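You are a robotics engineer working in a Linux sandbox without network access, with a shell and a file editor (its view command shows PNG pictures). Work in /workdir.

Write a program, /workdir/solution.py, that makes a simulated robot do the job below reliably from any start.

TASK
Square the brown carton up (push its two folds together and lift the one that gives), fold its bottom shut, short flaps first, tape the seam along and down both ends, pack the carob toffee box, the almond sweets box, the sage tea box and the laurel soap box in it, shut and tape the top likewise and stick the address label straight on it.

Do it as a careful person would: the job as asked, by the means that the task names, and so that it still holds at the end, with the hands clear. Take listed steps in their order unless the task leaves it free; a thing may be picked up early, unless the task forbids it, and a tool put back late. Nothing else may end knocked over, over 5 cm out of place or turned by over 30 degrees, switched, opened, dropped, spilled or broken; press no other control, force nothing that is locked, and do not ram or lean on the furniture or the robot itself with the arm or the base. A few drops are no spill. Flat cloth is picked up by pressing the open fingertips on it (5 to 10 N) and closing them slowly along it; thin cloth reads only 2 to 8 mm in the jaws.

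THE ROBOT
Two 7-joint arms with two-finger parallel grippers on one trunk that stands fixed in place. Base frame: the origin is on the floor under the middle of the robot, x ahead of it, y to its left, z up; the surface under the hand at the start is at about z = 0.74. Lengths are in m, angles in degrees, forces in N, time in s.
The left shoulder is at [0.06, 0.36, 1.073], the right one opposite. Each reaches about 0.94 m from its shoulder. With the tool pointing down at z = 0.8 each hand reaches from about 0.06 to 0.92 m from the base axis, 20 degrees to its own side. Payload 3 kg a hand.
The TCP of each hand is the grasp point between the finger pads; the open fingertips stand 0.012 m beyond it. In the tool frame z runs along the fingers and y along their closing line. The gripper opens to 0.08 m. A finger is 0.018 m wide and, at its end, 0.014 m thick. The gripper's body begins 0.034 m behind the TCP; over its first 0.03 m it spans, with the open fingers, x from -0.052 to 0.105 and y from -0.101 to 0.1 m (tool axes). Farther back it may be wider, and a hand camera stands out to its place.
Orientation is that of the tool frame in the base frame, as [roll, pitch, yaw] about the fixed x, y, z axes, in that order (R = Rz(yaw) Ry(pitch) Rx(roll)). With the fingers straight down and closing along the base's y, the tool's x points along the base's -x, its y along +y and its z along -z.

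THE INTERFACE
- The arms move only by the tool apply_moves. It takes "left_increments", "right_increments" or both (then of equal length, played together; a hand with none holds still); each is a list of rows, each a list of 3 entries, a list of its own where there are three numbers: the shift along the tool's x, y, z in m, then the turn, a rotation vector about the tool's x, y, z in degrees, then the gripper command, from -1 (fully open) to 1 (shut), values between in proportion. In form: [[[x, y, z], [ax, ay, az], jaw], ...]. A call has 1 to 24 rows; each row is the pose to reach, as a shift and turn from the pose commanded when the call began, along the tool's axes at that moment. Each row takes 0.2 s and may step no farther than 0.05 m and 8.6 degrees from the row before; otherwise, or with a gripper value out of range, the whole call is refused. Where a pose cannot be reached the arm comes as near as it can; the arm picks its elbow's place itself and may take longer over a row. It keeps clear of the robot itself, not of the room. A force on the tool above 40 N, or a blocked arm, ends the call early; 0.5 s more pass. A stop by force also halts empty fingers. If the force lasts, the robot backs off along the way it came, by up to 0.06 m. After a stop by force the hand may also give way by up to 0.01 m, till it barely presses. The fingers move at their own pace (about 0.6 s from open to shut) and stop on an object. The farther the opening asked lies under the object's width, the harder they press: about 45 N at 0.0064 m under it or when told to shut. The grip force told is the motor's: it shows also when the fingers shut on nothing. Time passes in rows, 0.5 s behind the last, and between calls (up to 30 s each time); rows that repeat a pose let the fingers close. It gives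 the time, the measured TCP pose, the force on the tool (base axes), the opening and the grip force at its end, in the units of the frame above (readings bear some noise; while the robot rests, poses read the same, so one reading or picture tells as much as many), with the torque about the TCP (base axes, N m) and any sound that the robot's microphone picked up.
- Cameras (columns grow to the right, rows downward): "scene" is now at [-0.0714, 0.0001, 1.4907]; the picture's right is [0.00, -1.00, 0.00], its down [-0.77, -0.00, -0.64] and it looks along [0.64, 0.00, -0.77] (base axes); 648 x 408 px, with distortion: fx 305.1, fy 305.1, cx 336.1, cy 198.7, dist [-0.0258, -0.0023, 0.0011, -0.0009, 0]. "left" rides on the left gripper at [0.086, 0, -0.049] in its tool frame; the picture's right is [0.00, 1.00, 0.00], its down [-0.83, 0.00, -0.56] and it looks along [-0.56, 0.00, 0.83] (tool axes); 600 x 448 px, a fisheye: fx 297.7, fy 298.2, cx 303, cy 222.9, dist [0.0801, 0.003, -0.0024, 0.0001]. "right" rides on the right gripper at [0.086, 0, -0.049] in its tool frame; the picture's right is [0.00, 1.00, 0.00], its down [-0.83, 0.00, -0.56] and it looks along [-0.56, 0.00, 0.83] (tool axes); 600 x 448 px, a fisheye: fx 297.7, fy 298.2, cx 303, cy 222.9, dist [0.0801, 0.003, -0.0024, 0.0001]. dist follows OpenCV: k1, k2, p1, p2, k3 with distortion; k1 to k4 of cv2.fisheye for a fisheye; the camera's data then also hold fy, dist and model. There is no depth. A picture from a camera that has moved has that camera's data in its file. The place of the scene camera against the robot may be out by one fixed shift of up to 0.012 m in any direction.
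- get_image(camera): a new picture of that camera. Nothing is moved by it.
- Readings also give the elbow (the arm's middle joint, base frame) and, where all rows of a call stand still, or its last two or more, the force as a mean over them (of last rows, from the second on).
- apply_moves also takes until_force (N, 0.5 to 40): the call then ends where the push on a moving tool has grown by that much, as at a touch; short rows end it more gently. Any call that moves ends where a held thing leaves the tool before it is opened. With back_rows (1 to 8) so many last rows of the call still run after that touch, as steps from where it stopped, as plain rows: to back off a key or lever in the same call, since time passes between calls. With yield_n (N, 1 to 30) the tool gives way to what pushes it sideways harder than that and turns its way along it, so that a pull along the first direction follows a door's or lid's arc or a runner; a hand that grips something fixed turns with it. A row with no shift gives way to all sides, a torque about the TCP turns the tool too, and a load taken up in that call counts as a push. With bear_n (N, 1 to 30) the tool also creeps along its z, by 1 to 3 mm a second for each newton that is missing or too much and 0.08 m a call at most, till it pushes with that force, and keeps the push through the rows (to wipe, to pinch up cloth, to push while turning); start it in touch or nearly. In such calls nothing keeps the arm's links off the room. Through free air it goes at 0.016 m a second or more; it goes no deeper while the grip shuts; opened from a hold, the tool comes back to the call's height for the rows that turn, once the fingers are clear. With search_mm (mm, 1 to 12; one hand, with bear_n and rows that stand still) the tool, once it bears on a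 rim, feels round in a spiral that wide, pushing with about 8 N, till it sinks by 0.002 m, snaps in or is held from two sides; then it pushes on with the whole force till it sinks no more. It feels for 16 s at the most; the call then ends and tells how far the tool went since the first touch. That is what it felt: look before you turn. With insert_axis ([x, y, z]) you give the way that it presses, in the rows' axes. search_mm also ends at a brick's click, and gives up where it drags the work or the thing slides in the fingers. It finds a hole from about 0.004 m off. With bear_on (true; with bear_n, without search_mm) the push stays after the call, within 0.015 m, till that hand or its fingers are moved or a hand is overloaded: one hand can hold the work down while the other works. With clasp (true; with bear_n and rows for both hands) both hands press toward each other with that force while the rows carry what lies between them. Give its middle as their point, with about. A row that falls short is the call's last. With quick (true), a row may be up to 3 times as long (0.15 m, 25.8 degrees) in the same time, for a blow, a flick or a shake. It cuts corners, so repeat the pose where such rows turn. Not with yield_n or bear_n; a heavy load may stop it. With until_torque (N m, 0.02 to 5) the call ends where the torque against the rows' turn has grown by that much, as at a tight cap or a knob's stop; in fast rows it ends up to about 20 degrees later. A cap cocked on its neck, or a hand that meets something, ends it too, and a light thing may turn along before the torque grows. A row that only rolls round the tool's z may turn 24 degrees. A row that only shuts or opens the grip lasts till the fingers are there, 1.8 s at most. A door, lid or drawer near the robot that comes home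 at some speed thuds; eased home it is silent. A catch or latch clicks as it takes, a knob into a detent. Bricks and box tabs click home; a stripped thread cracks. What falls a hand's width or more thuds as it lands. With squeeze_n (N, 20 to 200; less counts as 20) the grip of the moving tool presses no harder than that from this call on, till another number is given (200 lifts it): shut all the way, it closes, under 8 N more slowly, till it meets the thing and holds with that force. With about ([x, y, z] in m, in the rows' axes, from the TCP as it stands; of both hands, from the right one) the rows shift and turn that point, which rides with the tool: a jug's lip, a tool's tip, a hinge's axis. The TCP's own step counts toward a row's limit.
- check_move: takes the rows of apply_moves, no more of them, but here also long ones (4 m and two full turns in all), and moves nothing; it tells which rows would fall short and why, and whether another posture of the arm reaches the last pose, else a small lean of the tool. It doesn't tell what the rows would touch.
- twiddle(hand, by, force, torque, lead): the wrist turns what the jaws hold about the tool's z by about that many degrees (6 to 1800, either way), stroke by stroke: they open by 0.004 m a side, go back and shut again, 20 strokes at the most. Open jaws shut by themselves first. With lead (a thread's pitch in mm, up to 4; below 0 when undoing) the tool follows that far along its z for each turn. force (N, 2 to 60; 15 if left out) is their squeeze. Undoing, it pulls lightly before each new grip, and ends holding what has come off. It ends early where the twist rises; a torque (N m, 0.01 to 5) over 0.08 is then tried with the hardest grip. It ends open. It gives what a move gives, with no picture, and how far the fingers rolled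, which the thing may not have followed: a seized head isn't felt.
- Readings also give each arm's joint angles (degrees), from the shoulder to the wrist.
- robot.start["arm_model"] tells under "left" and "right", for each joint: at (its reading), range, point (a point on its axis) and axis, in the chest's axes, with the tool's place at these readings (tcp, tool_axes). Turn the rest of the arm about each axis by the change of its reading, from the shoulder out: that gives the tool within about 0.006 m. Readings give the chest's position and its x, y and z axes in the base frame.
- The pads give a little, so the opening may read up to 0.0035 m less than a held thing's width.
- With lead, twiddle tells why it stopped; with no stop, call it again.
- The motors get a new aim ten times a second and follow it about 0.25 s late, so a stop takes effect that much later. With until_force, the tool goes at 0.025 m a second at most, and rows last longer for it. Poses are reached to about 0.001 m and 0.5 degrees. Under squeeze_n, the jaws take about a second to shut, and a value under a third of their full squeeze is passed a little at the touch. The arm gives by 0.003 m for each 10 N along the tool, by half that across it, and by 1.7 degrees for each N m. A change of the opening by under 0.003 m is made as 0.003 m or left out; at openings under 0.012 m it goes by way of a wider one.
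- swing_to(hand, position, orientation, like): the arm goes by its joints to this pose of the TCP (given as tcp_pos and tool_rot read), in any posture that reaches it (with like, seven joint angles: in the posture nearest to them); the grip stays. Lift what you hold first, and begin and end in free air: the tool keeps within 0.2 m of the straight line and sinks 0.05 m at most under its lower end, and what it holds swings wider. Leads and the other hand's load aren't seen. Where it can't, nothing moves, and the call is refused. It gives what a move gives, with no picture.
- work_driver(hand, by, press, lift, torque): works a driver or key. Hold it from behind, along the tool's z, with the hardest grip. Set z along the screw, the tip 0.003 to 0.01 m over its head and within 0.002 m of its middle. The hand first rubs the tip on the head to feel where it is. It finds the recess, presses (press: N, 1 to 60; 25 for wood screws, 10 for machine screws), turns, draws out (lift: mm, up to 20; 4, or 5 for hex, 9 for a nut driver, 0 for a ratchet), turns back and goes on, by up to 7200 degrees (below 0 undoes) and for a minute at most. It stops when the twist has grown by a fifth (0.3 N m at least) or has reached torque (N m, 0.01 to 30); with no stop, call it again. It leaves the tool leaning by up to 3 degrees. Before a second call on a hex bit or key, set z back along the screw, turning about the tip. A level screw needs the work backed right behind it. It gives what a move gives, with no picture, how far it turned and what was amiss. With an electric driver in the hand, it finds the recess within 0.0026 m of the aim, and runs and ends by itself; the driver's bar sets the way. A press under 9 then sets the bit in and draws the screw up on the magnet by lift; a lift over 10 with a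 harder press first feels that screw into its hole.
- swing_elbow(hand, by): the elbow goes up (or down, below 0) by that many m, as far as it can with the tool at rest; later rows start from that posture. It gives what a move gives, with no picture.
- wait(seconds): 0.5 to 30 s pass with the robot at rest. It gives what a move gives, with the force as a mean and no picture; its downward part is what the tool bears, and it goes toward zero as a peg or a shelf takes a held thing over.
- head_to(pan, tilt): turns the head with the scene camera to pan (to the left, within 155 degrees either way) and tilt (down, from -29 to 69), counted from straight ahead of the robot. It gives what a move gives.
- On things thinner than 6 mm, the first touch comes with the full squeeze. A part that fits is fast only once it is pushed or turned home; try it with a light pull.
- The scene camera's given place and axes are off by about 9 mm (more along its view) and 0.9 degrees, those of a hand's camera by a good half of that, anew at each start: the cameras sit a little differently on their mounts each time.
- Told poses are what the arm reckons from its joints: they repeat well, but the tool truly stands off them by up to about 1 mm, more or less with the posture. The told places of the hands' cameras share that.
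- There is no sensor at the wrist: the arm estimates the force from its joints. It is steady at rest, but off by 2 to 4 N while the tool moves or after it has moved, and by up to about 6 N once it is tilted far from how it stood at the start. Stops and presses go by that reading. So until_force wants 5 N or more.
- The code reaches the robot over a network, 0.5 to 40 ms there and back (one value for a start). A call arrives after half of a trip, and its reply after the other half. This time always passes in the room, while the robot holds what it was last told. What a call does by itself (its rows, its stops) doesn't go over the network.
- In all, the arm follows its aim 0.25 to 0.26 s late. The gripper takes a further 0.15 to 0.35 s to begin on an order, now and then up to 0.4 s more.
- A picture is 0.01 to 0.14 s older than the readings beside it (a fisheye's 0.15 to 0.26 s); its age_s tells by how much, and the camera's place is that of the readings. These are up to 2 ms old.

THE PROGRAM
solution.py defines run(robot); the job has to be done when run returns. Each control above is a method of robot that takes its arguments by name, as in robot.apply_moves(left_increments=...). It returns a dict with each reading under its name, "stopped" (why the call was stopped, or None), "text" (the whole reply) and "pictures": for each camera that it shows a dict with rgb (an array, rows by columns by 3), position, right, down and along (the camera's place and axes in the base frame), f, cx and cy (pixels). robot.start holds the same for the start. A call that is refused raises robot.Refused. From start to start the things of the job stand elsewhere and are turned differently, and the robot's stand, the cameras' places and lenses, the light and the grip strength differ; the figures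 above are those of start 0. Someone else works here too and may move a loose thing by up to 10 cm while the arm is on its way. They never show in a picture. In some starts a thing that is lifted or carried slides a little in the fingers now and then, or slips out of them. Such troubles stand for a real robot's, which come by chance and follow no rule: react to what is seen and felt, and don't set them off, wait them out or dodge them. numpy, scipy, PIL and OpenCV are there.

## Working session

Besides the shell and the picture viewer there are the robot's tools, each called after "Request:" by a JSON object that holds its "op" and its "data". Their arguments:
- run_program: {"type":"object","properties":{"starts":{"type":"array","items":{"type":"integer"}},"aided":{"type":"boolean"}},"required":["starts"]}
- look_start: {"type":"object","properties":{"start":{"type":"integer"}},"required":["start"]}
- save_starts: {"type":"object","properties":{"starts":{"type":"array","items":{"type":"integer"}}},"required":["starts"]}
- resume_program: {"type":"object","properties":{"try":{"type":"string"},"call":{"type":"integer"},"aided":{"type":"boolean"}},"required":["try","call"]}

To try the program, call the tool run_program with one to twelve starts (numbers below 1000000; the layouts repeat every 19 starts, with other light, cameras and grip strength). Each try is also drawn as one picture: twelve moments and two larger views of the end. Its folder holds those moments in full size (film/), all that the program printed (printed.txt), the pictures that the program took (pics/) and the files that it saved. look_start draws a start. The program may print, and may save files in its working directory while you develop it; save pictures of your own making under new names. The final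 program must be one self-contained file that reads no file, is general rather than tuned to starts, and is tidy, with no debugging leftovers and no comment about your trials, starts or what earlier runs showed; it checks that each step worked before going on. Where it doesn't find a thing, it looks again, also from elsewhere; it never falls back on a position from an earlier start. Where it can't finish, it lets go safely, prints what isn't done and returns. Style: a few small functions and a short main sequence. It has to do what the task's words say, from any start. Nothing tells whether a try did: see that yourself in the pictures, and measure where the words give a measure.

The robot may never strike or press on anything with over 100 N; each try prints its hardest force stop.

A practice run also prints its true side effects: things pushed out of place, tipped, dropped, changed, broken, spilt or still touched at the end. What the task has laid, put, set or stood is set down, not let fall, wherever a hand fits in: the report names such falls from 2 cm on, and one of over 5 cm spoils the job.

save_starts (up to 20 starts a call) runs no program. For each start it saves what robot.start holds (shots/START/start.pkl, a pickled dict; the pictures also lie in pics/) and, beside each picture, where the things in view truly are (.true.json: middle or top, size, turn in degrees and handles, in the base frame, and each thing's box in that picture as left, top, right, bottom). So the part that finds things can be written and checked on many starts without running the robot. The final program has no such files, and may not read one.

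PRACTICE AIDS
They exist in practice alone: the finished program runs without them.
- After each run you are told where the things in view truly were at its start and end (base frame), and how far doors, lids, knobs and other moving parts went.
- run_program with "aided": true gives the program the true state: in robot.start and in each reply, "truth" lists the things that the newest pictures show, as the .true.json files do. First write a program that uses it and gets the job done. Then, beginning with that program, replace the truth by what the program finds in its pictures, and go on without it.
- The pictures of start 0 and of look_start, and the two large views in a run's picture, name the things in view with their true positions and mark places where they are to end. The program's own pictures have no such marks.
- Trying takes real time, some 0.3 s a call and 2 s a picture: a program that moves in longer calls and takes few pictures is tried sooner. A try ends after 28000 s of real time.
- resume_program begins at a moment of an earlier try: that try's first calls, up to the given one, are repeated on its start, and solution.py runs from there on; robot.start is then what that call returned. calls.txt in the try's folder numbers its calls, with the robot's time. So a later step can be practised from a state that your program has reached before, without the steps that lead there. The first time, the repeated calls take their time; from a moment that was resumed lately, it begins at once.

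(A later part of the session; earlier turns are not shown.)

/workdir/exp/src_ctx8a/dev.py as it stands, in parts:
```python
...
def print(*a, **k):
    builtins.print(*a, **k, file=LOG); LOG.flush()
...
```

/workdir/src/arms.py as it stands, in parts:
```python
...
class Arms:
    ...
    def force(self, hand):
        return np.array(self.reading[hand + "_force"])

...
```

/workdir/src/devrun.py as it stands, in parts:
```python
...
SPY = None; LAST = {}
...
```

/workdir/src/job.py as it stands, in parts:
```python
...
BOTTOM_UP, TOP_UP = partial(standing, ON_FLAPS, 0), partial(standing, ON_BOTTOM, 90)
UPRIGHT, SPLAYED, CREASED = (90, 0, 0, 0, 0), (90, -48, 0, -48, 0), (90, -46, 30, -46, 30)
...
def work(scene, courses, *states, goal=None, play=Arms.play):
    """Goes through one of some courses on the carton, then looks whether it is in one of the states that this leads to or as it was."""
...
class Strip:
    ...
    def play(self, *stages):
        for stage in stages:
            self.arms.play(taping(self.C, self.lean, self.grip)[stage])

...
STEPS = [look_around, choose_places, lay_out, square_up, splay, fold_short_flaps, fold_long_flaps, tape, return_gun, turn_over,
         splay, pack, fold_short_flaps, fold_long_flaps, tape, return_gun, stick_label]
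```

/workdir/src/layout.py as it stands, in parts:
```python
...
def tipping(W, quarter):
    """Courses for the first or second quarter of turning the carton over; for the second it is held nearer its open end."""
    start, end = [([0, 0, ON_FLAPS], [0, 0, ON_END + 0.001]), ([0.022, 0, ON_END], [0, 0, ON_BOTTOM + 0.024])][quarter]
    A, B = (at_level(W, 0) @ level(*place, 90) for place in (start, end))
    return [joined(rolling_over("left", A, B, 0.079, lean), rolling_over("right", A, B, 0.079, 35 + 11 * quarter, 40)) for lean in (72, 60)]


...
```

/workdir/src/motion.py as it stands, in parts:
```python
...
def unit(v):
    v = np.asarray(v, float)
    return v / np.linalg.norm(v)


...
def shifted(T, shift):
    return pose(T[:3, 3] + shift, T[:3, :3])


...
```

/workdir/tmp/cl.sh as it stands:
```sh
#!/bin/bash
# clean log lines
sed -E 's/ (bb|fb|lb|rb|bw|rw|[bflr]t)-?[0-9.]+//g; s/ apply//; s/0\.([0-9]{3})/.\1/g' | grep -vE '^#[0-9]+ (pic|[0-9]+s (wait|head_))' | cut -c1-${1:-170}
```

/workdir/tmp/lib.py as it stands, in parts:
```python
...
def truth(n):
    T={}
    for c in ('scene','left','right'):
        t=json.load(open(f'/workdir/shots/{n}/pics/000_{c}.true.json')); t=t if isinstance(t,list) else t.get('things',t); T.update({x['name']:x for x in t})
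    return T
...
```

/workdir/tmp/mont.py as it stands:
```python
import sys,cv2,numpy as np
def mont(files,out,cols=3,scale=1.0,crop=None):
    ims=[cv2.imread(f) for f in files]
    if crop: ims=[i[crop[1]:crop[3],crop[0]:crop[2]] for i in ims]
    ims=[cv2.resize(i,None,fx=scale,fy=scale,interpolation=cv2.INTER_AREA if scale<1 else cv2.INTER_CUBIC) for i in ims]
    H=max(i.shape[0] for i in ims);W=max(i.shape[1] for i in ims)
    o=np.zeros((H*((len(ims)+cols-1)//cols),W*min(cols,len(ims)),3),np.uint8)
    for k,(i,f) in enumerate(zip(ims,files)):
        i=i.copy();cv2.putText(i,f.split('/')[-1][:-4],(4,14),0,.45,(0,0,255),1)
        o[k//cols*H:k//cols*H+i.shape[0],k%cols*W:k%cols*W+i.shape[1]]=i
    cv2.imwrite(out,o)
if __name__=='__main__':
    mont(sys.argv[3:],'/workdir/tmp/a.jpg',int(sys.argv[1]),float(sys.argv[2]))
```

```bash
cd /workdir; cat src/camera.py; cat src/motion.py; ls runs/067_start5 runs/067_start5/film; ls runs/067_start5/pics | tail -30
```

```text
CAMERAS = (*HANDS, "scene")
HUES = [("table", 0, 0), ("grey", 0.15, 0.08), ("grey", 0.07, 0.2), ("grey", 0.2, -0.04), ("card", 0.36, -0.2), ("orange", 0.54, -0.62),
        ("red", 1.1, 0.02), ("red", 0.8, 0.03), ("carob toffee box", 0.57, -0.28), ("almond sweets box", 0.75, 0.25),
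        ("laurel soap box", -0.27, 0.42), ("sage tea box", -0.1, -0.45)]


def nudge(values):
    return pose(values[:3], Rotation.from_rotvec(values[3:]).as_matrix())


class View:
    """A picture with its camera; colours are told by how they differ from the table's green."""

    def __init__(self, shot, camera, mount=np.eye(4)):
        axes = np.column_stack([shot["right"], shot["down"], shot["along"]])
        self.camera = camera
        self.told = pose(shot["position"], Rotation.from_matrix(axes).as_matrix())
        self.pose = self.told @ mount
        self.lens = np.array([[shot["f"], 0, shot["cx"]], [0, shot.get("fy", shot["f"]), shot["cy"]], [0, 0, 1]], float)
        self.dist = np.array(shot.get("dist", [0] * 5), float)
        self.model = cv2.fisheye if shot.get("model") == "fisheye" else cv2
        self.rgb = cv2.GaussianBlur(np.asarray(shot["rgb"], np.float32), (0, 0), 0.6)
        logs = np.log(self.rgb + 8)
        hue = logs[..., ::2] - logs[..., 1:2]
        green = (hue.sum(-1) < -0.15) & (hue[..., 0] < 0.04) & (hue[..., 1] < 0.06)
        self.green = np.median(logs[green], 0) if green.any() else logs.mean((0, 1))
        self.light = (logs - self.green).min(-1)
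        hue = hue - (self.green[::2] - self.green[1])
        self.kinds = np.argmin([np.hypot(hue[..., 0] - r, hue[..., 1] - b) for _, r, b in HUES], 0)
        self.card = self.outline(self.mask("card"))

    def mask(self, *names):
        return np.array([name in names for name, _, _ in HUES], np.uint8)[self.kinds]

    def pixels(self, points):
        local = (np.asarray(points, float) - self.pose[:3, 3]) @ self.pose[:3, :3]
        local[..., 2] = np.maximum(local[..., 2], 0.45 * np.linalg.norm(local[..., :2], axis=-1))
        flat = self.model.projectPoints(local.reshape(-1, 1, 3), np.zeros(3), np.zeros(3), self.lens, self.dist)[0]
        return flat.reshape(*local.shape[:-1], 2).astype(np.float32)

    def rays(self, pixels):
        """Directions of pixels in the camera's axes."""
        flat = self.model.undistortPoints(np.asarray(pixels, float).reshape(-1, 1, 2), self.lens, self.dist).reshape(-1, 2)
        rays = np.column_stack([flat, np.ones(len(flat))])
        return rays / np.linalg.norm(rays, axis=1, keepdims=True)

    def at_height(self, rays, z):
        """Where rays meet a level plane."""
        rays, eye = rays @ self.pose[:3, :3].T, self.pose[:3, 3]
        return eye + rays * ((z - eye[2]) / np.minimum(rays[:, 2:], -0.05))

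    def sample(self, image, points):
        """Values of an image at points of the base frame; 0 where they are out of view."""
        px = np.atleast_3d(self.pixels(points).T).T
        return cv2.remap(image, px, None, cv2.INTER_NEAREST).reshape(np.shape(points)[:-1])

    def outline(self, mask):
        """Rays, finer than a pixel, along which the table meets a masked thing."""
        table = cv2.medianBlur(self.mask("table"), 3)
        rows, columns = np.nonzero(table > cv2.erode(table, np.ones((3, 3))))
        soft = cv2.GaussianBlur(table.astype(np.float32), (0, 0), 2)
        normal = np.column_stack([g[rows, columns] for g in np.gradient(soft)[::-1]])
        normal /= np.linalg.norm(normal, axis=1, keepdims=True) + 1e-9
        px = (np.column_stack([columns, rows])[:, None] + np.linspace(-5, 3, 17)[:, None] * normal[:, None]).astype(np.float32)[:30000]
        others = np.exp(self.green + [[0.36, 0, -0.2], [0.15, 0, 0.08]]) - 8
        across = np.cross(*others).astype(np.float32)
        profile = cv2.remap(self.rgb @ across / (across @ (np.exp(self.green) - 8)), px, None, cv2.INTER_LINEAR)[:, 4:]
        level = profile[:, -2:].mean(1, keepdims=True)
        good = cv2.remap(mask, px[:, :4], None, cv2.INTER_NEAREST).any(1) & (level[:, 0] > 0.4) & (profile[:, 0] < 0.3 * level[:, 0])
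        share = np.clip(profile / np.maximum(level, 0.1), -0.2, 1.2).sum(1, keepdims=True)
        found = (px[:, -1] + normal[:30000] * (0.25 - 0.5 * share))[good]
        return self.rays(found[::1 + len(found) // 400]) if len(found) else np.zeros((0, 3))

    def blobs(self, mask, z):
        """Level pose, length and width of each whole patch of a mask, taken to lie at a height."""
        found = []
        for rim in cv2.findContours(mask, cv2.RETR_EXTERNAL, cv2.CHAIN_APPROX_NONE)[0]:
            if len(rim) < 20 or rim.min() < 2 or (rim.max(0) > np.array(mask.shape[::-1]) - 3).any():
                continue
            m = cv2.moments(cv2.convexHull((self.at_height(self.rays(rim), z)[:, :2] * 1000).astype(np.float32)))
            if m["m00"] > 200:
                spreads, axes = np.linalg.eigh(np.array([[m["mu20"], m["mu11"]], [m["mu11"], m["mu02"]]]) / m["m00"])
                middle = np.array([m["m10"], m["m01"]]) / m["m00"] / 1000
                found.append((level(*middle, z, bearing(axes[:, 1])), *(0.004 * np.sqrt(np.abs(spreads[::-1])))))
        return found


def silhouette_misses(solids, eye, rays):
    """By how many pixels each ray passes outside a set of convex solids."""
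    rays, misses = rays @ eye[:3, :3].T, []
    for corners in solids - eye[:3, 3]:
        flat = corners[:, :2] / np.maximum(-corners[:, 2:], 0.01)
        ring = corners[cv2.convexHull(flat.astype(np.float32), returnPoints=False)[:, 0]]
        normals = np.cross(ring, np.roll(ring, -1, 0))
        misses.append((rays @ (normals / np.linalg.norm(normals, axis=1, keepdims=True)).T).max(1))
    return 300 * np.min(misses, 0)


def fit(misses, guess, spread, scales=(12, 3, 1)):
    """Values near a guess that make most misses small."""
    values = np.array(guess, float)
    for scale in scales:
        for _ in range(5):
            now = misses(values)
            slopes = np.column_stack([(misses(values + 0.01 * s) - now) / 0.01 for s in np.diag(spread)])
            weighted = slopes.T / (scale ** 2 + now ** 2) / 4
            values -= spread * np.linalg.solve(weighted @ slopes + np.eye(len(values)), weighted @ now + (values - guess) / spread)
    return values


ON_FLAPS, ON_END, ON_BOTTOM = 0.862, 0.844, 0.7875
BOTTOM_RIM, TOP_RIM = ON_FLAPS + HIGH / 2, ON_BOTTOM + HIGH / 2
CORNERS = np.array([[i, j, k] for i in (0, 1) for j in (0, 1) for k in (0, 1)])


def panels(T, square, upper=(0, 0, 0, 0), lower=0):
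    """Corners of the carton's walls and flaps, about the middle of its tube; flaps count from the side -y on, leftward."""
    sides = np.array([0.2 * X, 0.15 * turn(Z, square) @ X])
    start, solids = -sides.sum(0) / 2, []
    for k, side in enumerate([*sides, *-sides]):
        along, half = unit(side), 0.0455 - 0.004 * (k % 2)
        out = np.array([along[1], -along[0], 0])
        solids.append(start - 0.001 * along - half * Z + CORNERS @ [side + 0.002 * along, CARD * out, 2 * half * Z])
        for up, angle in ((Z, np.radians(upper[k])), (-Z, np.radians(lower))):
            way, face = up * np.cos(angle) - out * np.sin(angle), out * np.cos(angle) + up * np.sin(angle)
            solids.append(start + 0.002 * along + half * up + CORNERS @ [side - 0.004 * along, CARD * face, (FLAP + 0.0015) * way])
        start = start + side
    return np.array(solids) @ T[:3, :3].T + T[:3, 3]


def lying(x, y, yaw, square):
    """The carton's panels while it lies on a long wall, whose middle and heading are given."""
    middle = 0.075 * np.array([np.cos(np.radians(square)), 0, np.sin(np.radians(square))])
    return panels(level(x, y, TABLE + CARD, yaw) @ pose(middle, turn(X, 90)), square)


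def standing(z, lower, x, y, yaw, square, *upper):
    """The carton's panels while its middle is at a height and its lower flaps are at an angle."""
    return panels(level(x, y, z, yaw), square, upper, lower)


def on_end(x, y, yaw):
    return panels(level(x, y, ON_END, yaw) @ pose([0, 0, 0], turn(Y, -90)), 90, (90,) * 4)
from functools import partial
from itertools import chain, groupby

import cv2
import numpy as np
from scipy.spatial.transform import Rotation

HANDS = ("left", "right")
SIDE = {"left": -1, "right": 1}
X, Y, Z = np.eye(3)
TABLE = 0.74
TIP, FINGER = 0.012, 0.009
LONG, WIDE, HIGH, FLAP, CARD = 0.102, 0.077, 0.091, 0.075, 0.004


class Failed(Exception):
    """A step of the job did not work."""


class GivenUp(Exception):
    """A step of the job did not work however often it was tried."""


def check(worked, trouble):
    if not worked:
        raise Failed(trouble)


def other_hand(hand):
    return HANDS[hand == "left"]


def unit(v):
    v = np.asarray(v, float)
    return v / np.linalg.norm(v)


def turn(axis, degrees):
    return Rotation.from_rotvec(unit(axis) * np.radians(degrees)).as_matrix()


def pose(position, rotation=None):
    T = np.eye(4)
    T[:3, 3] = position
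    if rotation is not None:
        T[:3, :3] = rotation
    return T


def level(x, y, z, yaw):
    return pose([x, y, z], turn(Z, yaw))


def bearing(v):
    return np.degrees(np.arctan2(v[1], v[0]))


def aim(fingers, camera):
    """Tool rotation with the fingers along one direction and the camera toward another."""
    z = unit(fingers)
    x = unit(np.asarray(camera, float) - z * np.dot(camera, z))
    return np.column_stack([x, np.cross(z, x), z])


def shifted(T, shift):
    return pose(T[:3, 3] + shift, T[:3, :3])


def turned(T, point, axis, degrees):
    R = turn(axis, degrees)
    return pose(point + R @ (T[:3, 3] - point), R @ T[:3, :3])


def tool_at(point, R, offset=(0, 0, TIP)):
    """Pose that brings a point of the tool (the fingertips, if not given) to a place."""
    return pose(np.asarray(point, float) - R @ np.asarray(offset, float), R)


def gap(A, B):
    """Distance in m and angle in degrees between two poses."""
    angle = Rotation.from_matrix(A[:3, :3].T @ B[:3, :3]).magnitude()
    return np.linalg.norm(A[:3, 3] - B[:3, 3]), np.degrees(angle)


def close(A, B, distance, angle):
    return all(np.less(gap(A, B), (distance, angle)))


def blend(A, B, share):
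    spin = Rotation.from_matrix(A[:3, :3].T @ B[:3, :3]).as_rotvec()
    return pose(A[:3, 3] + share * (B[:3, 3] - A[:3, 3]),
                A[:3, :3] @ Rotation.from_rotvec(spin * share).as_matrix())


def leg(A, B, count):
    return [blend(A, B, (k + 1) / count) for k in range(count)]


def placed(T, points):
    return np.asarray(points, float) @ T[:3, :3].T + T[:3, 3]
runs/067_start5:
calls.txt
film
film.png
log.pkl
log.txt
pics
printed.txt
solution.py
state00.pkl
state01.pkl
state02.pkl
state03.pkl
state04.pkl
state05.pkl
state06.pkl
state07.pkl
state08.pkl
state09.pkl

runs/067_start5/film:
00_0s.png
01_41s.png
02_117s.png
03_206s.png
04_291s.png
05_382s.png
06_430s.png
07_523s.png
08_603s.png
09_673s.png
10_739s.png
11_824s.png
467_left.json
467_left.png
468_right.json
468_right.png
469_scene.json
469_scene.png
480_left.json
480_left.png
481_right.json
481_right.png
482_scene.json
482_scene.png
488_left.json
488_left.png
489_right.json
489_right.png
490_scene.json
490_scene.png
501_left.json
501_left.png
502_right.json
502_right.png
503_scene.json
503_scene.png
529_left.json
529_left.png
530_right.json
530_right.png
531_scene.json
531_scene.png
```

```bash
cd /workdir; ls runs/067_start5/pics/*scene.png | tail -14; ls runs/067_start13/pics/*scene.png | tail -18 | head -5; python3 tmp/mont.py 3 1.0 $(ls runs/067_start5/pics/*scene.png | tail -14 | head -6)
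```

```text
runs/067_start5/pics/308_scene.png
runs/067_start5/pics/327_scene.png
runs/067_start5/pics/383_scene.png
runs/067_start5/pics/402_scene.png
runs/067_start5/pics/415_scene.png
runs/067_start5/pics/425_scene.png
runs/067_start5/pics/438_scene.png
runs/067_start5/pics/448_scene.png
runs/067_start5/pics/461_scene.png
runs/067_start5/pics/469_scene.png
runs/067_start5/pics/482_scene.png
runs/067_start5/pics/490_scene.png
runs/067_start5/pics/503_scene.png
runs/067_start5/pics/531_scene.png
runs/067_start13/pics/444_scene.png
runs/067_start13/pics/452_scene.png
runs/067_start13/pics/457_scene.png
runs/067_start13/pics/465_scene.png
runs/067_start13/pics/470_scene.png
```

View /workdir/tmp/a.jpg

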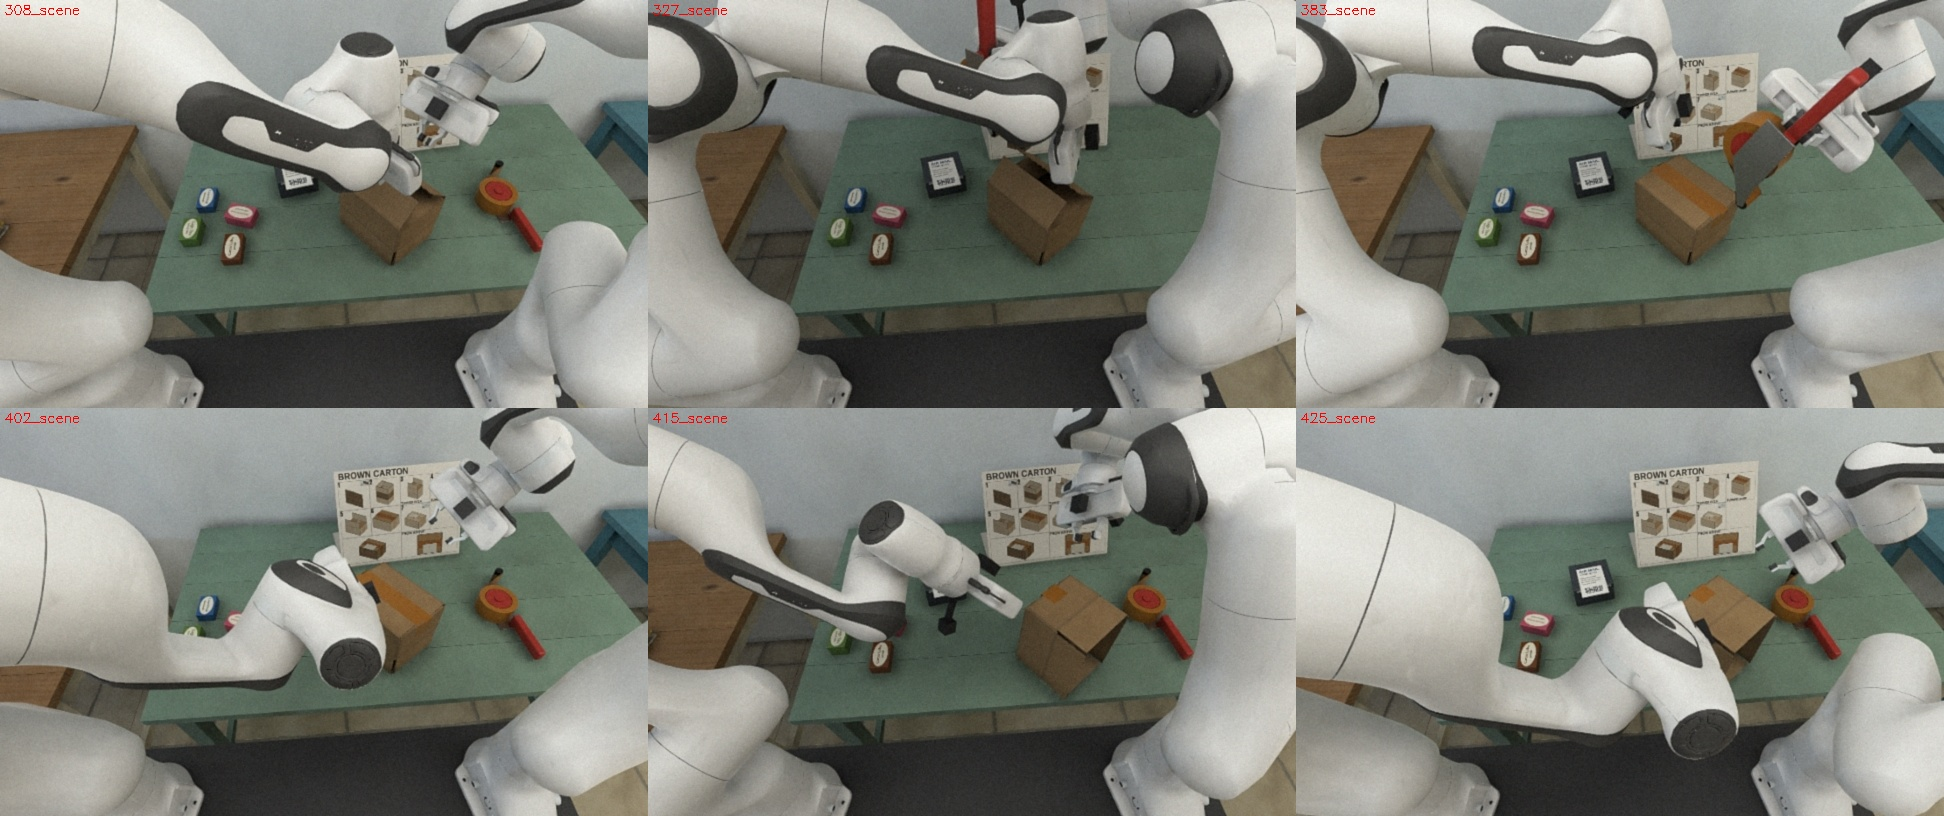

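```bash
cd /workdir; cat mk.sh; cat src/dev.py; cat > tmp/x2.py <<'EOF'

def roll(arms, steps):
    def squeeze():
        return (arms.force("right") - arms.force("left")) @ line / 2
    def show():
        arms.robot.get_image(camera="scene"); t = SPY.truth.get('brown carton'); print('   TRUE', np.round(t['centre'], 3), t['yaw'], t['tilt'])
    line = unit(steps[3]["right"][:3, 3] - steps[3]["left"][:3, 3])
    arms.play(steps[:3])
    rest = squeeze()
    arms.play(steps[3:4])
    closer = np.clip((13 + rest - squeeze()) / 4000, 0, 0.004) * line
    for k, step in enumerate(steps[3:]):
        arms.play([{**step, "left": shifted(step["left"], closer), "right": shifted(step["right"], -closer)}])
        show()
        if k in (0, 4): arms.robot.get_image(camera="left"); arms.robot.get_image(camera="right")

def turn_over(scene):
    for _ in range(2):
        quarter = int(scene.shape is on_end)
        work(scene, lambda: tipping(scene.carton, quarter), [(on_end, ()), (TOP_UP, UPRIGHT)][quarter], play=roll)
STEPS[9] = turn_over
EOF
EXTRA=tmp/x2.py ./mk.sh 10 runs/067_start5/state09.pkl
```

```text
#!/bin/bash
# mk.sh [stop step] [state.pkl] -> dev solution.py
cd /workdir; cat src/{motion,reach,arms,strokes,camera,sight,layout,scene,job,dev,devrun}.py > solution.py
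python3 - "$@" >> solution.py <<'PY'
import sys,base64,pickle
a=sys.argv[1:]; print('STOP =',(int(a[0]) or None) if a else None)
print('RESUME =',repr(base64.b64encode(open(a[1],'rb').read()).decode()) if len(a)>1 else None)
if len(a)>1: print('call',pickle.load(open(a[1],'rb'))['call'],file=sys.stderr)
PY
[ -n "$EXTRA" ] && cat $EXTRA >> solution.py
python3 -m py_compile solution.py && python3 -m pyflakes solution.py 2>/dev/null | head

# ---------------- dev helpers ----------------
import pickle, time
np.set_printoptions(precision=4, suppress=True, linewidth=200)
import builtins
LOG = open('log.txt', 'w')
def print(*a, **k):
    builtins.print(*a, **k, file=LOG); LOG.flush()
class Spy:
    def __init__(s, robot):
        s.r = robot; s.start = robot.start; s.Refused = robot.Refused; s.n = 0; s.truth = {}; s.log = []; s.verbose = True
        s.take(robot.start)
        s.first = robot.start if 'arm_model' in robot.start else MODEL
    def take(s, o):
        s.fresh = {t['name'].replace('brown carton ', ''): t for t in o.get('truth', [])}
        s.truth.update(s.fresh)
    def __getattr__(s, name):
        def call(**k):
            o = getattr(s.r, name)(**k); s.n += 1; s.take(o)
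            s.log.append((s.n, name, {a: b for a, b in o.items() if a not in ('pictures', 'text')}))
            if s.verbose and 't' in o:
                hs = [h for h in HANDS if h + '_increments' in k or k.get('hand') == h] or HANDS
                f = lambda v, d=3: '[' + ' '.join(f'{x:.{d}f}' for x in v) + ']'
                extra = [l for l in o['text'].split('\n') if not l.startswith(('t:', 'left_', 'right_', 'chest', 'head', 'left joints', 'right joints', 'stops so far'))]
                extra = [l[:130] for l in extra]
                print(f"#{s.n} {o['t']:.0f}s {name[:5]}", *[f"{h[0].upper()}{f(o[h+'_tcp_pos'])} F{f(o[h+'_force'],1)} w{o[h+'_gripper_width']*1000:.0f}" + (f" q{f(o[h+'_joint angles'],0)}" if s.verbose > 1 else '') for h in hs], s.angles(), *extra)
            elif s.verbose and name == 'get_image':
                print(f"#{s.n} pic {k['camera']}", s.angles())
            return o
        return call
    def angles(s):
        return ' '.join(''.join(w[0] for w in n.split()[:2]) + f"{t['now']:.1f}" for n, t in sorted(s.fresh.items()) if 'now' in t)
    def show(s, *names):
        for n, t in s.fresh.items():
            if any(m in n for m in names): print('   ', {a: b for a, b in t.items() if a != 'box'})
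    def save(s):
        pickle.dump(s.log, open('log.pkl', 'wb'))

def run(robot):
    spy = Spy(robot)
    try:
        main(spy)
    except Exception:
        import traceback; print(traceback.format_exc()); builtins.print(traceback.format_exc()[-600:])
    spy.save()
    print('END', spy.n)

CAM = np.array([[0, 1, 0], [-.8266, 0, -.5628], [-.5628, 0, .8266]]).T
def eye_pose(cam, target, right):
    cam = np.array(cam, float); al = unit(np.array(target) - cam)
    r = unit(np.array(right, float) - al * np.dot(right, al)); R = np.array([r, np.cross(al, r), al]).T @ CAM.T
    u, _, vt = np.linalg.svd(R); R = u @ vt
    return pose(cam - R @ np.array([.086, 0, -.049]), R)

MODEL={'arm_model': {'left': {'at': [6.88, 0.76, 2.13, 116.18, -0.03, 63.05, 9.04], 'range': [[-164.0, 164.0], [-99.0, 99.0], [-164.0, 164.0], [6.0, 174.0], [-164.0, 164.0], [-33.0, 179.0], [-209.0, 119.0]], 'point': [[0.06, 0.36, 0.0], [0.06, 0.36, 0.0], [0.0642, 0.3595, 0.316], [0.1456, 0.3466, 0.3149], [0.5207, 0.287, 0.2144], [0.5207, 0.287, 0.2144], [0.6076, 0.2732, 0.1075]], 'axis': [[0.0, 0.0, -1.0], [0.1198, 0.9928, 0.0], [-0.0132, 0.0016, -0.9999], [0.1567, 0.9876, -0.0005], [-0.8804, 0.1399, 0.4531], [0.157, 0.9876, 0.0], [-0.0002, 0.0001, 1.0]], 'slides': [False, False, False, False, False, False, False], 'tcp': [0.6076, 0.2732, 0.0075], 'tool_axes': [[-1.0, -0.0002, -0.0002], [-0.0002, 1.0, -0.0001], [0.0002, -0.0001, -1.0]]}, 'right': {'at': [10.23, -3.97, 4.94, 135.65, 0.46, 48.3, 14.88], 'range': [[-164.0, 164.0], [-99.0, 99.0], [-164.0, 164.0], [6.0, 174.0], [-164.0, 164.0], [-33.0, 179.0], [-209.0, 119.0]], 'point': [[0.06, -0.36, 0.0], [0.06, -0.36, 0.0], [0.0385, -0.3639, 0.3152], [0.1179, -0.3423, 0.3209], [0.4479, -0.2542, 0.1271], [0.4479, -0.2542, 0.1271], [0.533, -0.2316, 0.0201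]], 'axis': [[0.0, 0.0, 1.0], [-0.1775, 0.9841, 0.0], [-0.0682, -0.0123, 0.9976], [-0.2614, 0.9652, -0.006], [0.7218, 0.1913, -0.6652], [-0.2563, 0.9666, 0.0], [0.0001, 0.0, -1.0]], 'slides': [False, False, False, False, False, False, False], 'tcp': [0.533, -0.2316, -0.0799], 'tool_axes': [[-1.0, 0.0005, -0.0001], [0.0005, 1.0, 0.0], [0.0001, 0.0, -1.0]]}}, 'chest position': [-0.0001, 0.0001, 1.073], 'chest axes': [[1.0, 0.0004, 0.0], [-0.0004, 1.0, 0.0], [0.0, 0.0, 1.0]]}call 363
```

Request:
{"op": "resume_program", "data": {"try": "067_start5", "call": 363, "aided": true}}

```text
start 5: the program ran to its end; ended at 672 s after 91 calls; force stops 0; side effects: none; picture: runs/068_start5/film.png
truly, at the start (base frame, m): brown carton middle [0.362, -0.209, 0.742], turned -68.0 degrees; carob toffee box middle [0.306, 0.054, 0.756], turned 44.0 degrees; brown carton inside top [0.326, -0.223, 0.818], turned -68.0 degrees; almond sweets box middle [0.49, 0.23, 0.758], turned 71.0 degrees; sage tea box middle [0.429, -0.015, 0.76], turned 95.0 degrees; laurel soap box middle [0.456, 0.093, 0.755], turned 122.0 degrees; address label middle [0.593, 0.069, 0.815], turned -79.0 degrees; label feeder middle [0.619, 0.074, 0.777], turned -79.0 degrees; brown carton back top flap middle [0.496, -0.316, 0.751], turned to 0.0 degrees (shut 90.0, open 0.0); brown carton back wall middle [0.419, -0.348, 0.751], turned to 178.0 degrees (shut 90.0, open 0.0); brown carton front top flap middle [0.44, -0.177, 0.742], turned to 0.0 degrees (shut 90.0, open 0.0); brown carton left top flap middle [0.427, -0.155, 0.748], turned to 0.0 degrees (shut 90.0, open 0.0); brown carton left wall middle [0.353, -0.185, 0.748], turned to 2.0 degrees (shut 90.0, open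 0.0); brown carton back bottom flap middle [0.341, -0.379, 0.751], turned to 0.0 degrees (shut 90.0, open 0.0); red tape gun middle [0.459, -0.529, 0.769], turned 6.0 degrees; brown carton front bottom flap middle [0.285, -0.24, 0.742], turned to 0.0 degrees (shut 90.0, open 0.0)
truly, at the end (base frame, m): brown carton middle [0.231, -0.245, 0.787], turned 45.0 degrees; carob toffee box middle [0.382, 0.24, 0.756], turned 0.0 degrees; almond sweets box middle [0.49, 0.23, 0.758], turned 71.0 degrees; sage tea box middle [0.442, 0.36, 0.76], turned -180.0 degrees; laurel soap box middle [0.559, 0.34, 0.755], turned 180.0 degrees; address label middle [0.593, 0.069, 0.815], turned -79.0 degrees; brown carton back top flap middle [0.344, -0.348, 0.871], turned to 1.5 degrees (shut 90.0, open 0.0); brown carton right top flap middle [0.359, -0.225, 0.867], turned to 0.0 degrees (shut 90.0, open 0.0); red tape gun middle [0.461, -0.53, 0.769], turned 7.0 degrees; brown carton back wall middle [0.344, -0.349, 0.787], turned to 92.5 degrees (shut 90.0, open 0.0); brown carton left top flap middle [0.216, -0.369, 0.867], turned to 1.1 degrees (shut 90.0, open 0.0); brown carton front top flap middle [0.232, -0.246, 0.871], turned to 1.4 degrees (shut 90.0, open 0.0); brown carton right wall middle [0.36, -0.225, 0.787], turned to 87.5 degrees (shut 90.0, open 0.0)
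truly, parts that move: brown carton back top flap turns from 90 (shut) to 0 (open) degrees: 0 at the start, 0 to 10 on the way, 1.5 at the end; brown carton back wall turns from 90 (shut) to 0 (open) degrees: 178 at the start, 45.9 to 178 on the way, 92.5 at the end; brown carton front top flap turns from 90 (shut) to 0 (open) degrees: 0 at the start, -4 to 2.1 on the way, 1.4 at the end; brown carton left top flap turns from 90 (shut) to 0 (open) degrees: 0 at the start, 0 to 1.1 on the way, 1.1 at the end; brown carton left wall turns from 90 (shut) to 0 (open) degrees: 2 at the start, 2 to 134.1 on the way, 87.5 at the end; brown carton back bottom flap turns from 90 (shut) to 0 (open) degrees: 0 at the start, -45.2 to 90.3 on the way, 90.2 at the end; brown carton front bottom flap turns from 90 (shut) to 0 (open) degrees: 0 at the start, -45.3 to 90.3 on the way, 90.2 at the end; brown carton left bottom flap turns from 90 (shut) to 0 (open) degrees: 0 at the start, -0.1 to 108.8 on the way, 89.9 at the end
DONE []
```

```bash
cd /workdir; ls runs | tail -3; cat runs/068_start5/log.txt | tmp/cl.sh 170 | grep -v enter | head -80; ls runs/068_start5/pics/*.png | head -60 | tr '\n' ' '
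```

```text
067_start5
067_start7
068_start5
STEP 9 turn_over call 1 t 592.1
#2 596s L[.483 -.133 1.137] F[0.1 -0.6 1.1] w70 lw87.5
#3 599s swing L[.339 -.056 1.137] F[0.9 2.6 0.7] w70 lw87.5
#4 600s L[.338 -.056 1.035] F[0.5 3.0 2.9] w70 lw87.5
#5 604s R[.518 -.293 1.035] F[-0.2 -1.3 -0.4] w50 lw87.5
  ready 0 / 2 3.29 l2r0 3s
  look bottom (.432,-.171,-142) [86 81 90 87 90] sh0.78 err[-1 1] yaw1.1 tilt90 lw88 1s
#10 608s L[.343 -.066 .893] F[0.8 3.4 2.2] w41 R[.515 -.283 .895] F[-0.8 0.3 -0.1] w42 lw87.5
#11 609s L[.356 -.081 .863] F[2.2 3.6 3.0] w41 R[.503 -.267 .864] F[-0.5 0.6 0.6] w42 lw87.5
#12 611s L[.372 -.102 .863] F[-2.1 8.9 4.4] w41 R[.487 -.248 .865] F[3.4 -6.4 0.3] w42 lw87.5
#13 612s L[.372 -.102 .863] F[-4.2 11.6 4.6] w41 R[.487 -.248 .865] F[5.2 -9.3 0.1] w42 lw87.5
   TRUE [ .386 -.111  .862] -140.0 90
#17 613s L[.372 -.102 .907] F[-5.0 11.3 1.9] w41 R[.487 -.248 .911] F[4.4 -8.5 -1.1] w42 lw87.5
   TRUE [ .381 -.114  .885] -140.0 91
#19 614s L[.371 -.103 .909] F[-5.2 10.8 1.1] w41 R[.488 -.247 .911] F[5.4 -9.6 0.0] w42 lw87.5
   TRUE [ .381 -.115  .893] -140.0 92
#21 615s L[.372 -.102 .910] F[-5.2 10.3 1.7] w41 R[.488 -.246 .912] F[6.2 -8.9 -1.0] w42 lw87.5
   TRUE [ .381 -.114  .896] -140.0 92
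#23 616s L[.373 -.101 .911] F[-6.0 9.5 1.4] w41 R[.489 -.245 .911] F[5.4 -8.1 -2.5] w42 lw87.5
   TRUE [ .347 -0.14   .877] -127.0 92
#27 618s L[.374 -.101 .911] F[-5.6 9.8 1.1] w41 R[.490 -.245 .911] F[4.8 -7.9 -1.2] w42 lw87.5
   TRUE [ .365 -.127  .879] -132.0 92
#29 619s L[.375 -.099 .912] F[-7.0 9.8 1.8] w42 R[.491 -.244 .910] F[5.5 -7.9 -0.1] w42 lw87.5
   TRUE [ .364 -.127  .884] -40.0 92
#31 620s L[.376 -.099 .912] F[-6.5 8.6 1.0] w42 R[.491 -.244 .909] F[5.1 -8.5 -0.6] w42 lw87.5
   TRUE [ 0.36  -0.13   .891] 31.0 92
#33 621s L[.377 -.099 .865] F[-6.0 8.8 2.8] w41 R[.491 -.245 .863] F[4.4 -9.6 -0.1] w42 lw87.5
   TRUE [ .359 -.132  .851] 32.0 92
#35 623s L[.376 -.099 .850] F[-7.4 8.3 3.5] w41 R[.491 -.244 .848] F[4.8 -7.9 -0.9] w42 lw87.5
   TRUE [ .356 -.134  .851] 32.0 91
#37 624s L[.365 -.083 .853] F[-1.0 -0.8 1.2] w41 R[.502 -.259 .850] F[-2.2 -0.1 -0.5] w42 lw87.5
   TRUE [ .325 -0.16   .844] -51.0 93
#39 626s L[.342 -.055 1.020] F[0.3 0.4 1.2] w41 R[.524 -.287 1.018] F[0.5 0.2 0.9] w42 lw87.5
   TRUE [ .325 -0.16   .844] -51.0 93
  look end (.369,-.219,-140) [] sh0.41 err[-4 4] yaw89.2 tilt93 lw88 3s
#45 633s R[.524 -.286 1.137] F[0.1 0.2 -0.6] w42 lw87.5
#46 636s swing R[.446 -.348 1.137] F[0.5 -1.7 -0.6] w42 lw87.5
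#47 637s R[.445 -.348 1.017] F[-2.1 -0.4 0.9] w42 lw87.5
#48 638s L[.343 -.054 1.137] F[-0.5 0.9 1.4] w41 lw87.5
#49 640s swing L[.254 -.122 1.137] F[1.5 2.7 0.7] w41 lw87.5
#50 641s L[.255 -.120 1.017] F[1.8 2.1 1.9] w41 lw87.5
  ready 0 / 2 2.99 r2l2 2s
  look end (.371,-.217,-139) [] sh0.67 err[-3 4] yaw88.4 tilt93 lw88 0s
#55 645s L[.260 -.130 .874] F[1.8 2.8 2.2] w41 R[.442 -.338 .876] F[-1.1 -1.0 -1.2] w42
#56 646s L[.273 -.145 .845] F[1.9 2.3 1.9] w41 R[.429 -.323 .846] F[-1.2 -1.3 -2.1] w42
#57 648s L[.289 -.165 .844] F[-2.3 7.7 2.5] w41 R[.413 -.304 .846] F[3.3 -6.7 0.5] w42
#58 649s L[.289 -.166 .844] F[-4.2 10.2 2.7] w41 R[.413 -.305 .846] F[5.3 -9.1 0.2] w42
   TRUE [ .322 -.157  .844] -53.0 91
#62 650s L[.289 -.166 .888] F[-4.3 10.0 0.8] w41 R[.413 -.305 .892] F[3.4 -9.6 0.2] w42 lw87.5
   TRUE [ .317 -.162  .851] 38.0 91
#64 651s L[.292 -.162 .890] F[-5.1 10.2 3.4] w41 R[.416 -.301 .893] F[4.6 -9.9 -0.2] w42 lw87.5
   TRUE [ .317 -0.16   .852] 39.0 91
#66 652s L[.296 -.160 .891] F[-5.6 9.8 3.0] w41 R[.420 -.298 .893] F[5.2 -10.1 -0.6] w42 lw87.5
   TRUE [ .318 -.161  .849] 40.0 91
#68 653s L[.300 -.157 .892] F[-5.0 10.0 1.1] w41 R[.422 -.295 .893] F[4.4 -8.4 1.4] w42 lw87.5
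   TRUE [ .301 -.172  .831] 40.0 93
#72 655s L[.304 -.154 .892] F[-4.9 6.7 1.3] w42 R[.425 -.291 .892] F[3.0 -7.2 0.1] w42
   TRUE [ .235 -.234  .814] 42.0 92
#74 656s L[.308 -.151 .893] F[-5.0 6.0 1.3] w41 R[.428 -.288 .892] F[4.2 -4.7 -0.9] w42
   TRUE [ .233 -.233  .823] 43.0 97
#76 657s L[.311 -.148 .893] F[-4.8 4.8 0.9] w41 R[.432 -.285 .892] F[3.4 -4.8 1.2] w42 lw87.5
   TRUE [ .236 -.228  .827] 42.0 97
#78 658s L[.310 -.148 .832] F[-5.3 5.7 6.4] w42 R[.433 -.284 .830] F[5.0 -5.5 1.6] w42 lw87.5
   TRUE [ .232 -.245  .787] 45.0 90
#80 660s L[.310 -.147 .829] F[-4.1 11.4 35.7] w43 R[.433 -.285 .815] F[5.6 -6.7 0.2] w42 lw87.5
   TRUE [ .231 -.245  .787] 45.0 89
#82 661s L[.298 -.133 .818] F[0.3 0.3 1.6] w41 R[.445 -.301 .817] F[-1.3 -0.6 -0.8] w42
   TRUE [ .231 -.245  .787] 45.0 90
#84 662s L[.276 -.105 .985] F[0.0 0.2 0.4] w41 R[.468 -.328 .985] F[-0.3 -0.7 -0.5] w42
   TRUE [ .231 -.245  .787] 45.0 90
  look top (.287,-.298,-134) [92  0  2  2  0] sh0.70 err[1 -0] yaw-0.7 tilt90 lw88 3s
#90 670s L[.522 .400 1.136] F[-0.7 -0.5 0.1] w41 lw87.5
#91 672s R[.520 -.400 1.137] F[-2.1 -0.7 0.0] w42
  WITHDRAW ['3.39 r0l0'] [0.17, 0.92, 0.7]
END 91 DONE
runs/068_start5/pics/405_right.png runs/068_start5/pics/412_left.png runs/068_start5/pics/413_right.png runs/068_start5/pics/414_scene.png runs/068_start5/pics/419_scene.png runs/068_start5/pics/420_left.png runs/068_start5/pics/421_right.png runs/068_start5/pics/423_scene.png runs/068_start5/pics/425_scene.png runs/068_start5/pics/427_scene.png runs/068_start5/pics/429_scene.png runs/068_start5/pics/430_left.png runs/068_start5/pics/431_right.png runs/068_start5/pics/433_scene.png runs/068_start5/pics/435_scene.png runs/068_start5/pics/437_scene.png runs/068_start5/pics/439_scene.png runs/068_start5/pics/441_scene.png runs/068_start5/pics/443_scene.png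 runs/068_start5/pics/445_scene.png runs/068_start5/pics/447_left.png runs/068_start5/pics/448_right.png runs/068_start5/pics/449_scene.png runs/068_start5/pics/457_left.png runs/068_start5/pics/458_right.png runs/068_start5/pics/459_scene.png runs/068_start5/pics/464_scene.png runs/068_start5/pics/465_left.png runs/068_start5/pics/466_right.png runs/068_start5/pics/468_scene.png runs/068_start5/pics/470_scene.png runs/068_start5/pics/472_scene.png runs/068_start5/pics/474_scene.png runs/068_start5/pics/475_left.png runs/068_start5/pics/476_right.png runs/068_start5/pics/478_scene.png runs/068_start5/pics/480_scene.png runs/068_start5/pics/482_scene.png runs/068_start5/pics/484_scene.png runs/068_start5/pics/486_scene.png runs/068_start5/pics/488_scene.png runs/068_start5/pics/490_scene.png runs/068_start5/pics/492_left.png runs/068_start5/pics/493_right.png runs/068_start5/pics/494_scene.png 
```

```bash
cd /workdir/runs/068_start5/pics; cd /workdir; P=runs/068_start5/pics; python3 tmp/mont.py 3 1.0 $P/419_scene.png $P/420_left.png $P/421_right.png $P/429_scene.png $P/430_left.png $P/431_right.png $P/439_scene.png $P/475_left.png $P/476_right.png
```

```text
(no output)
```

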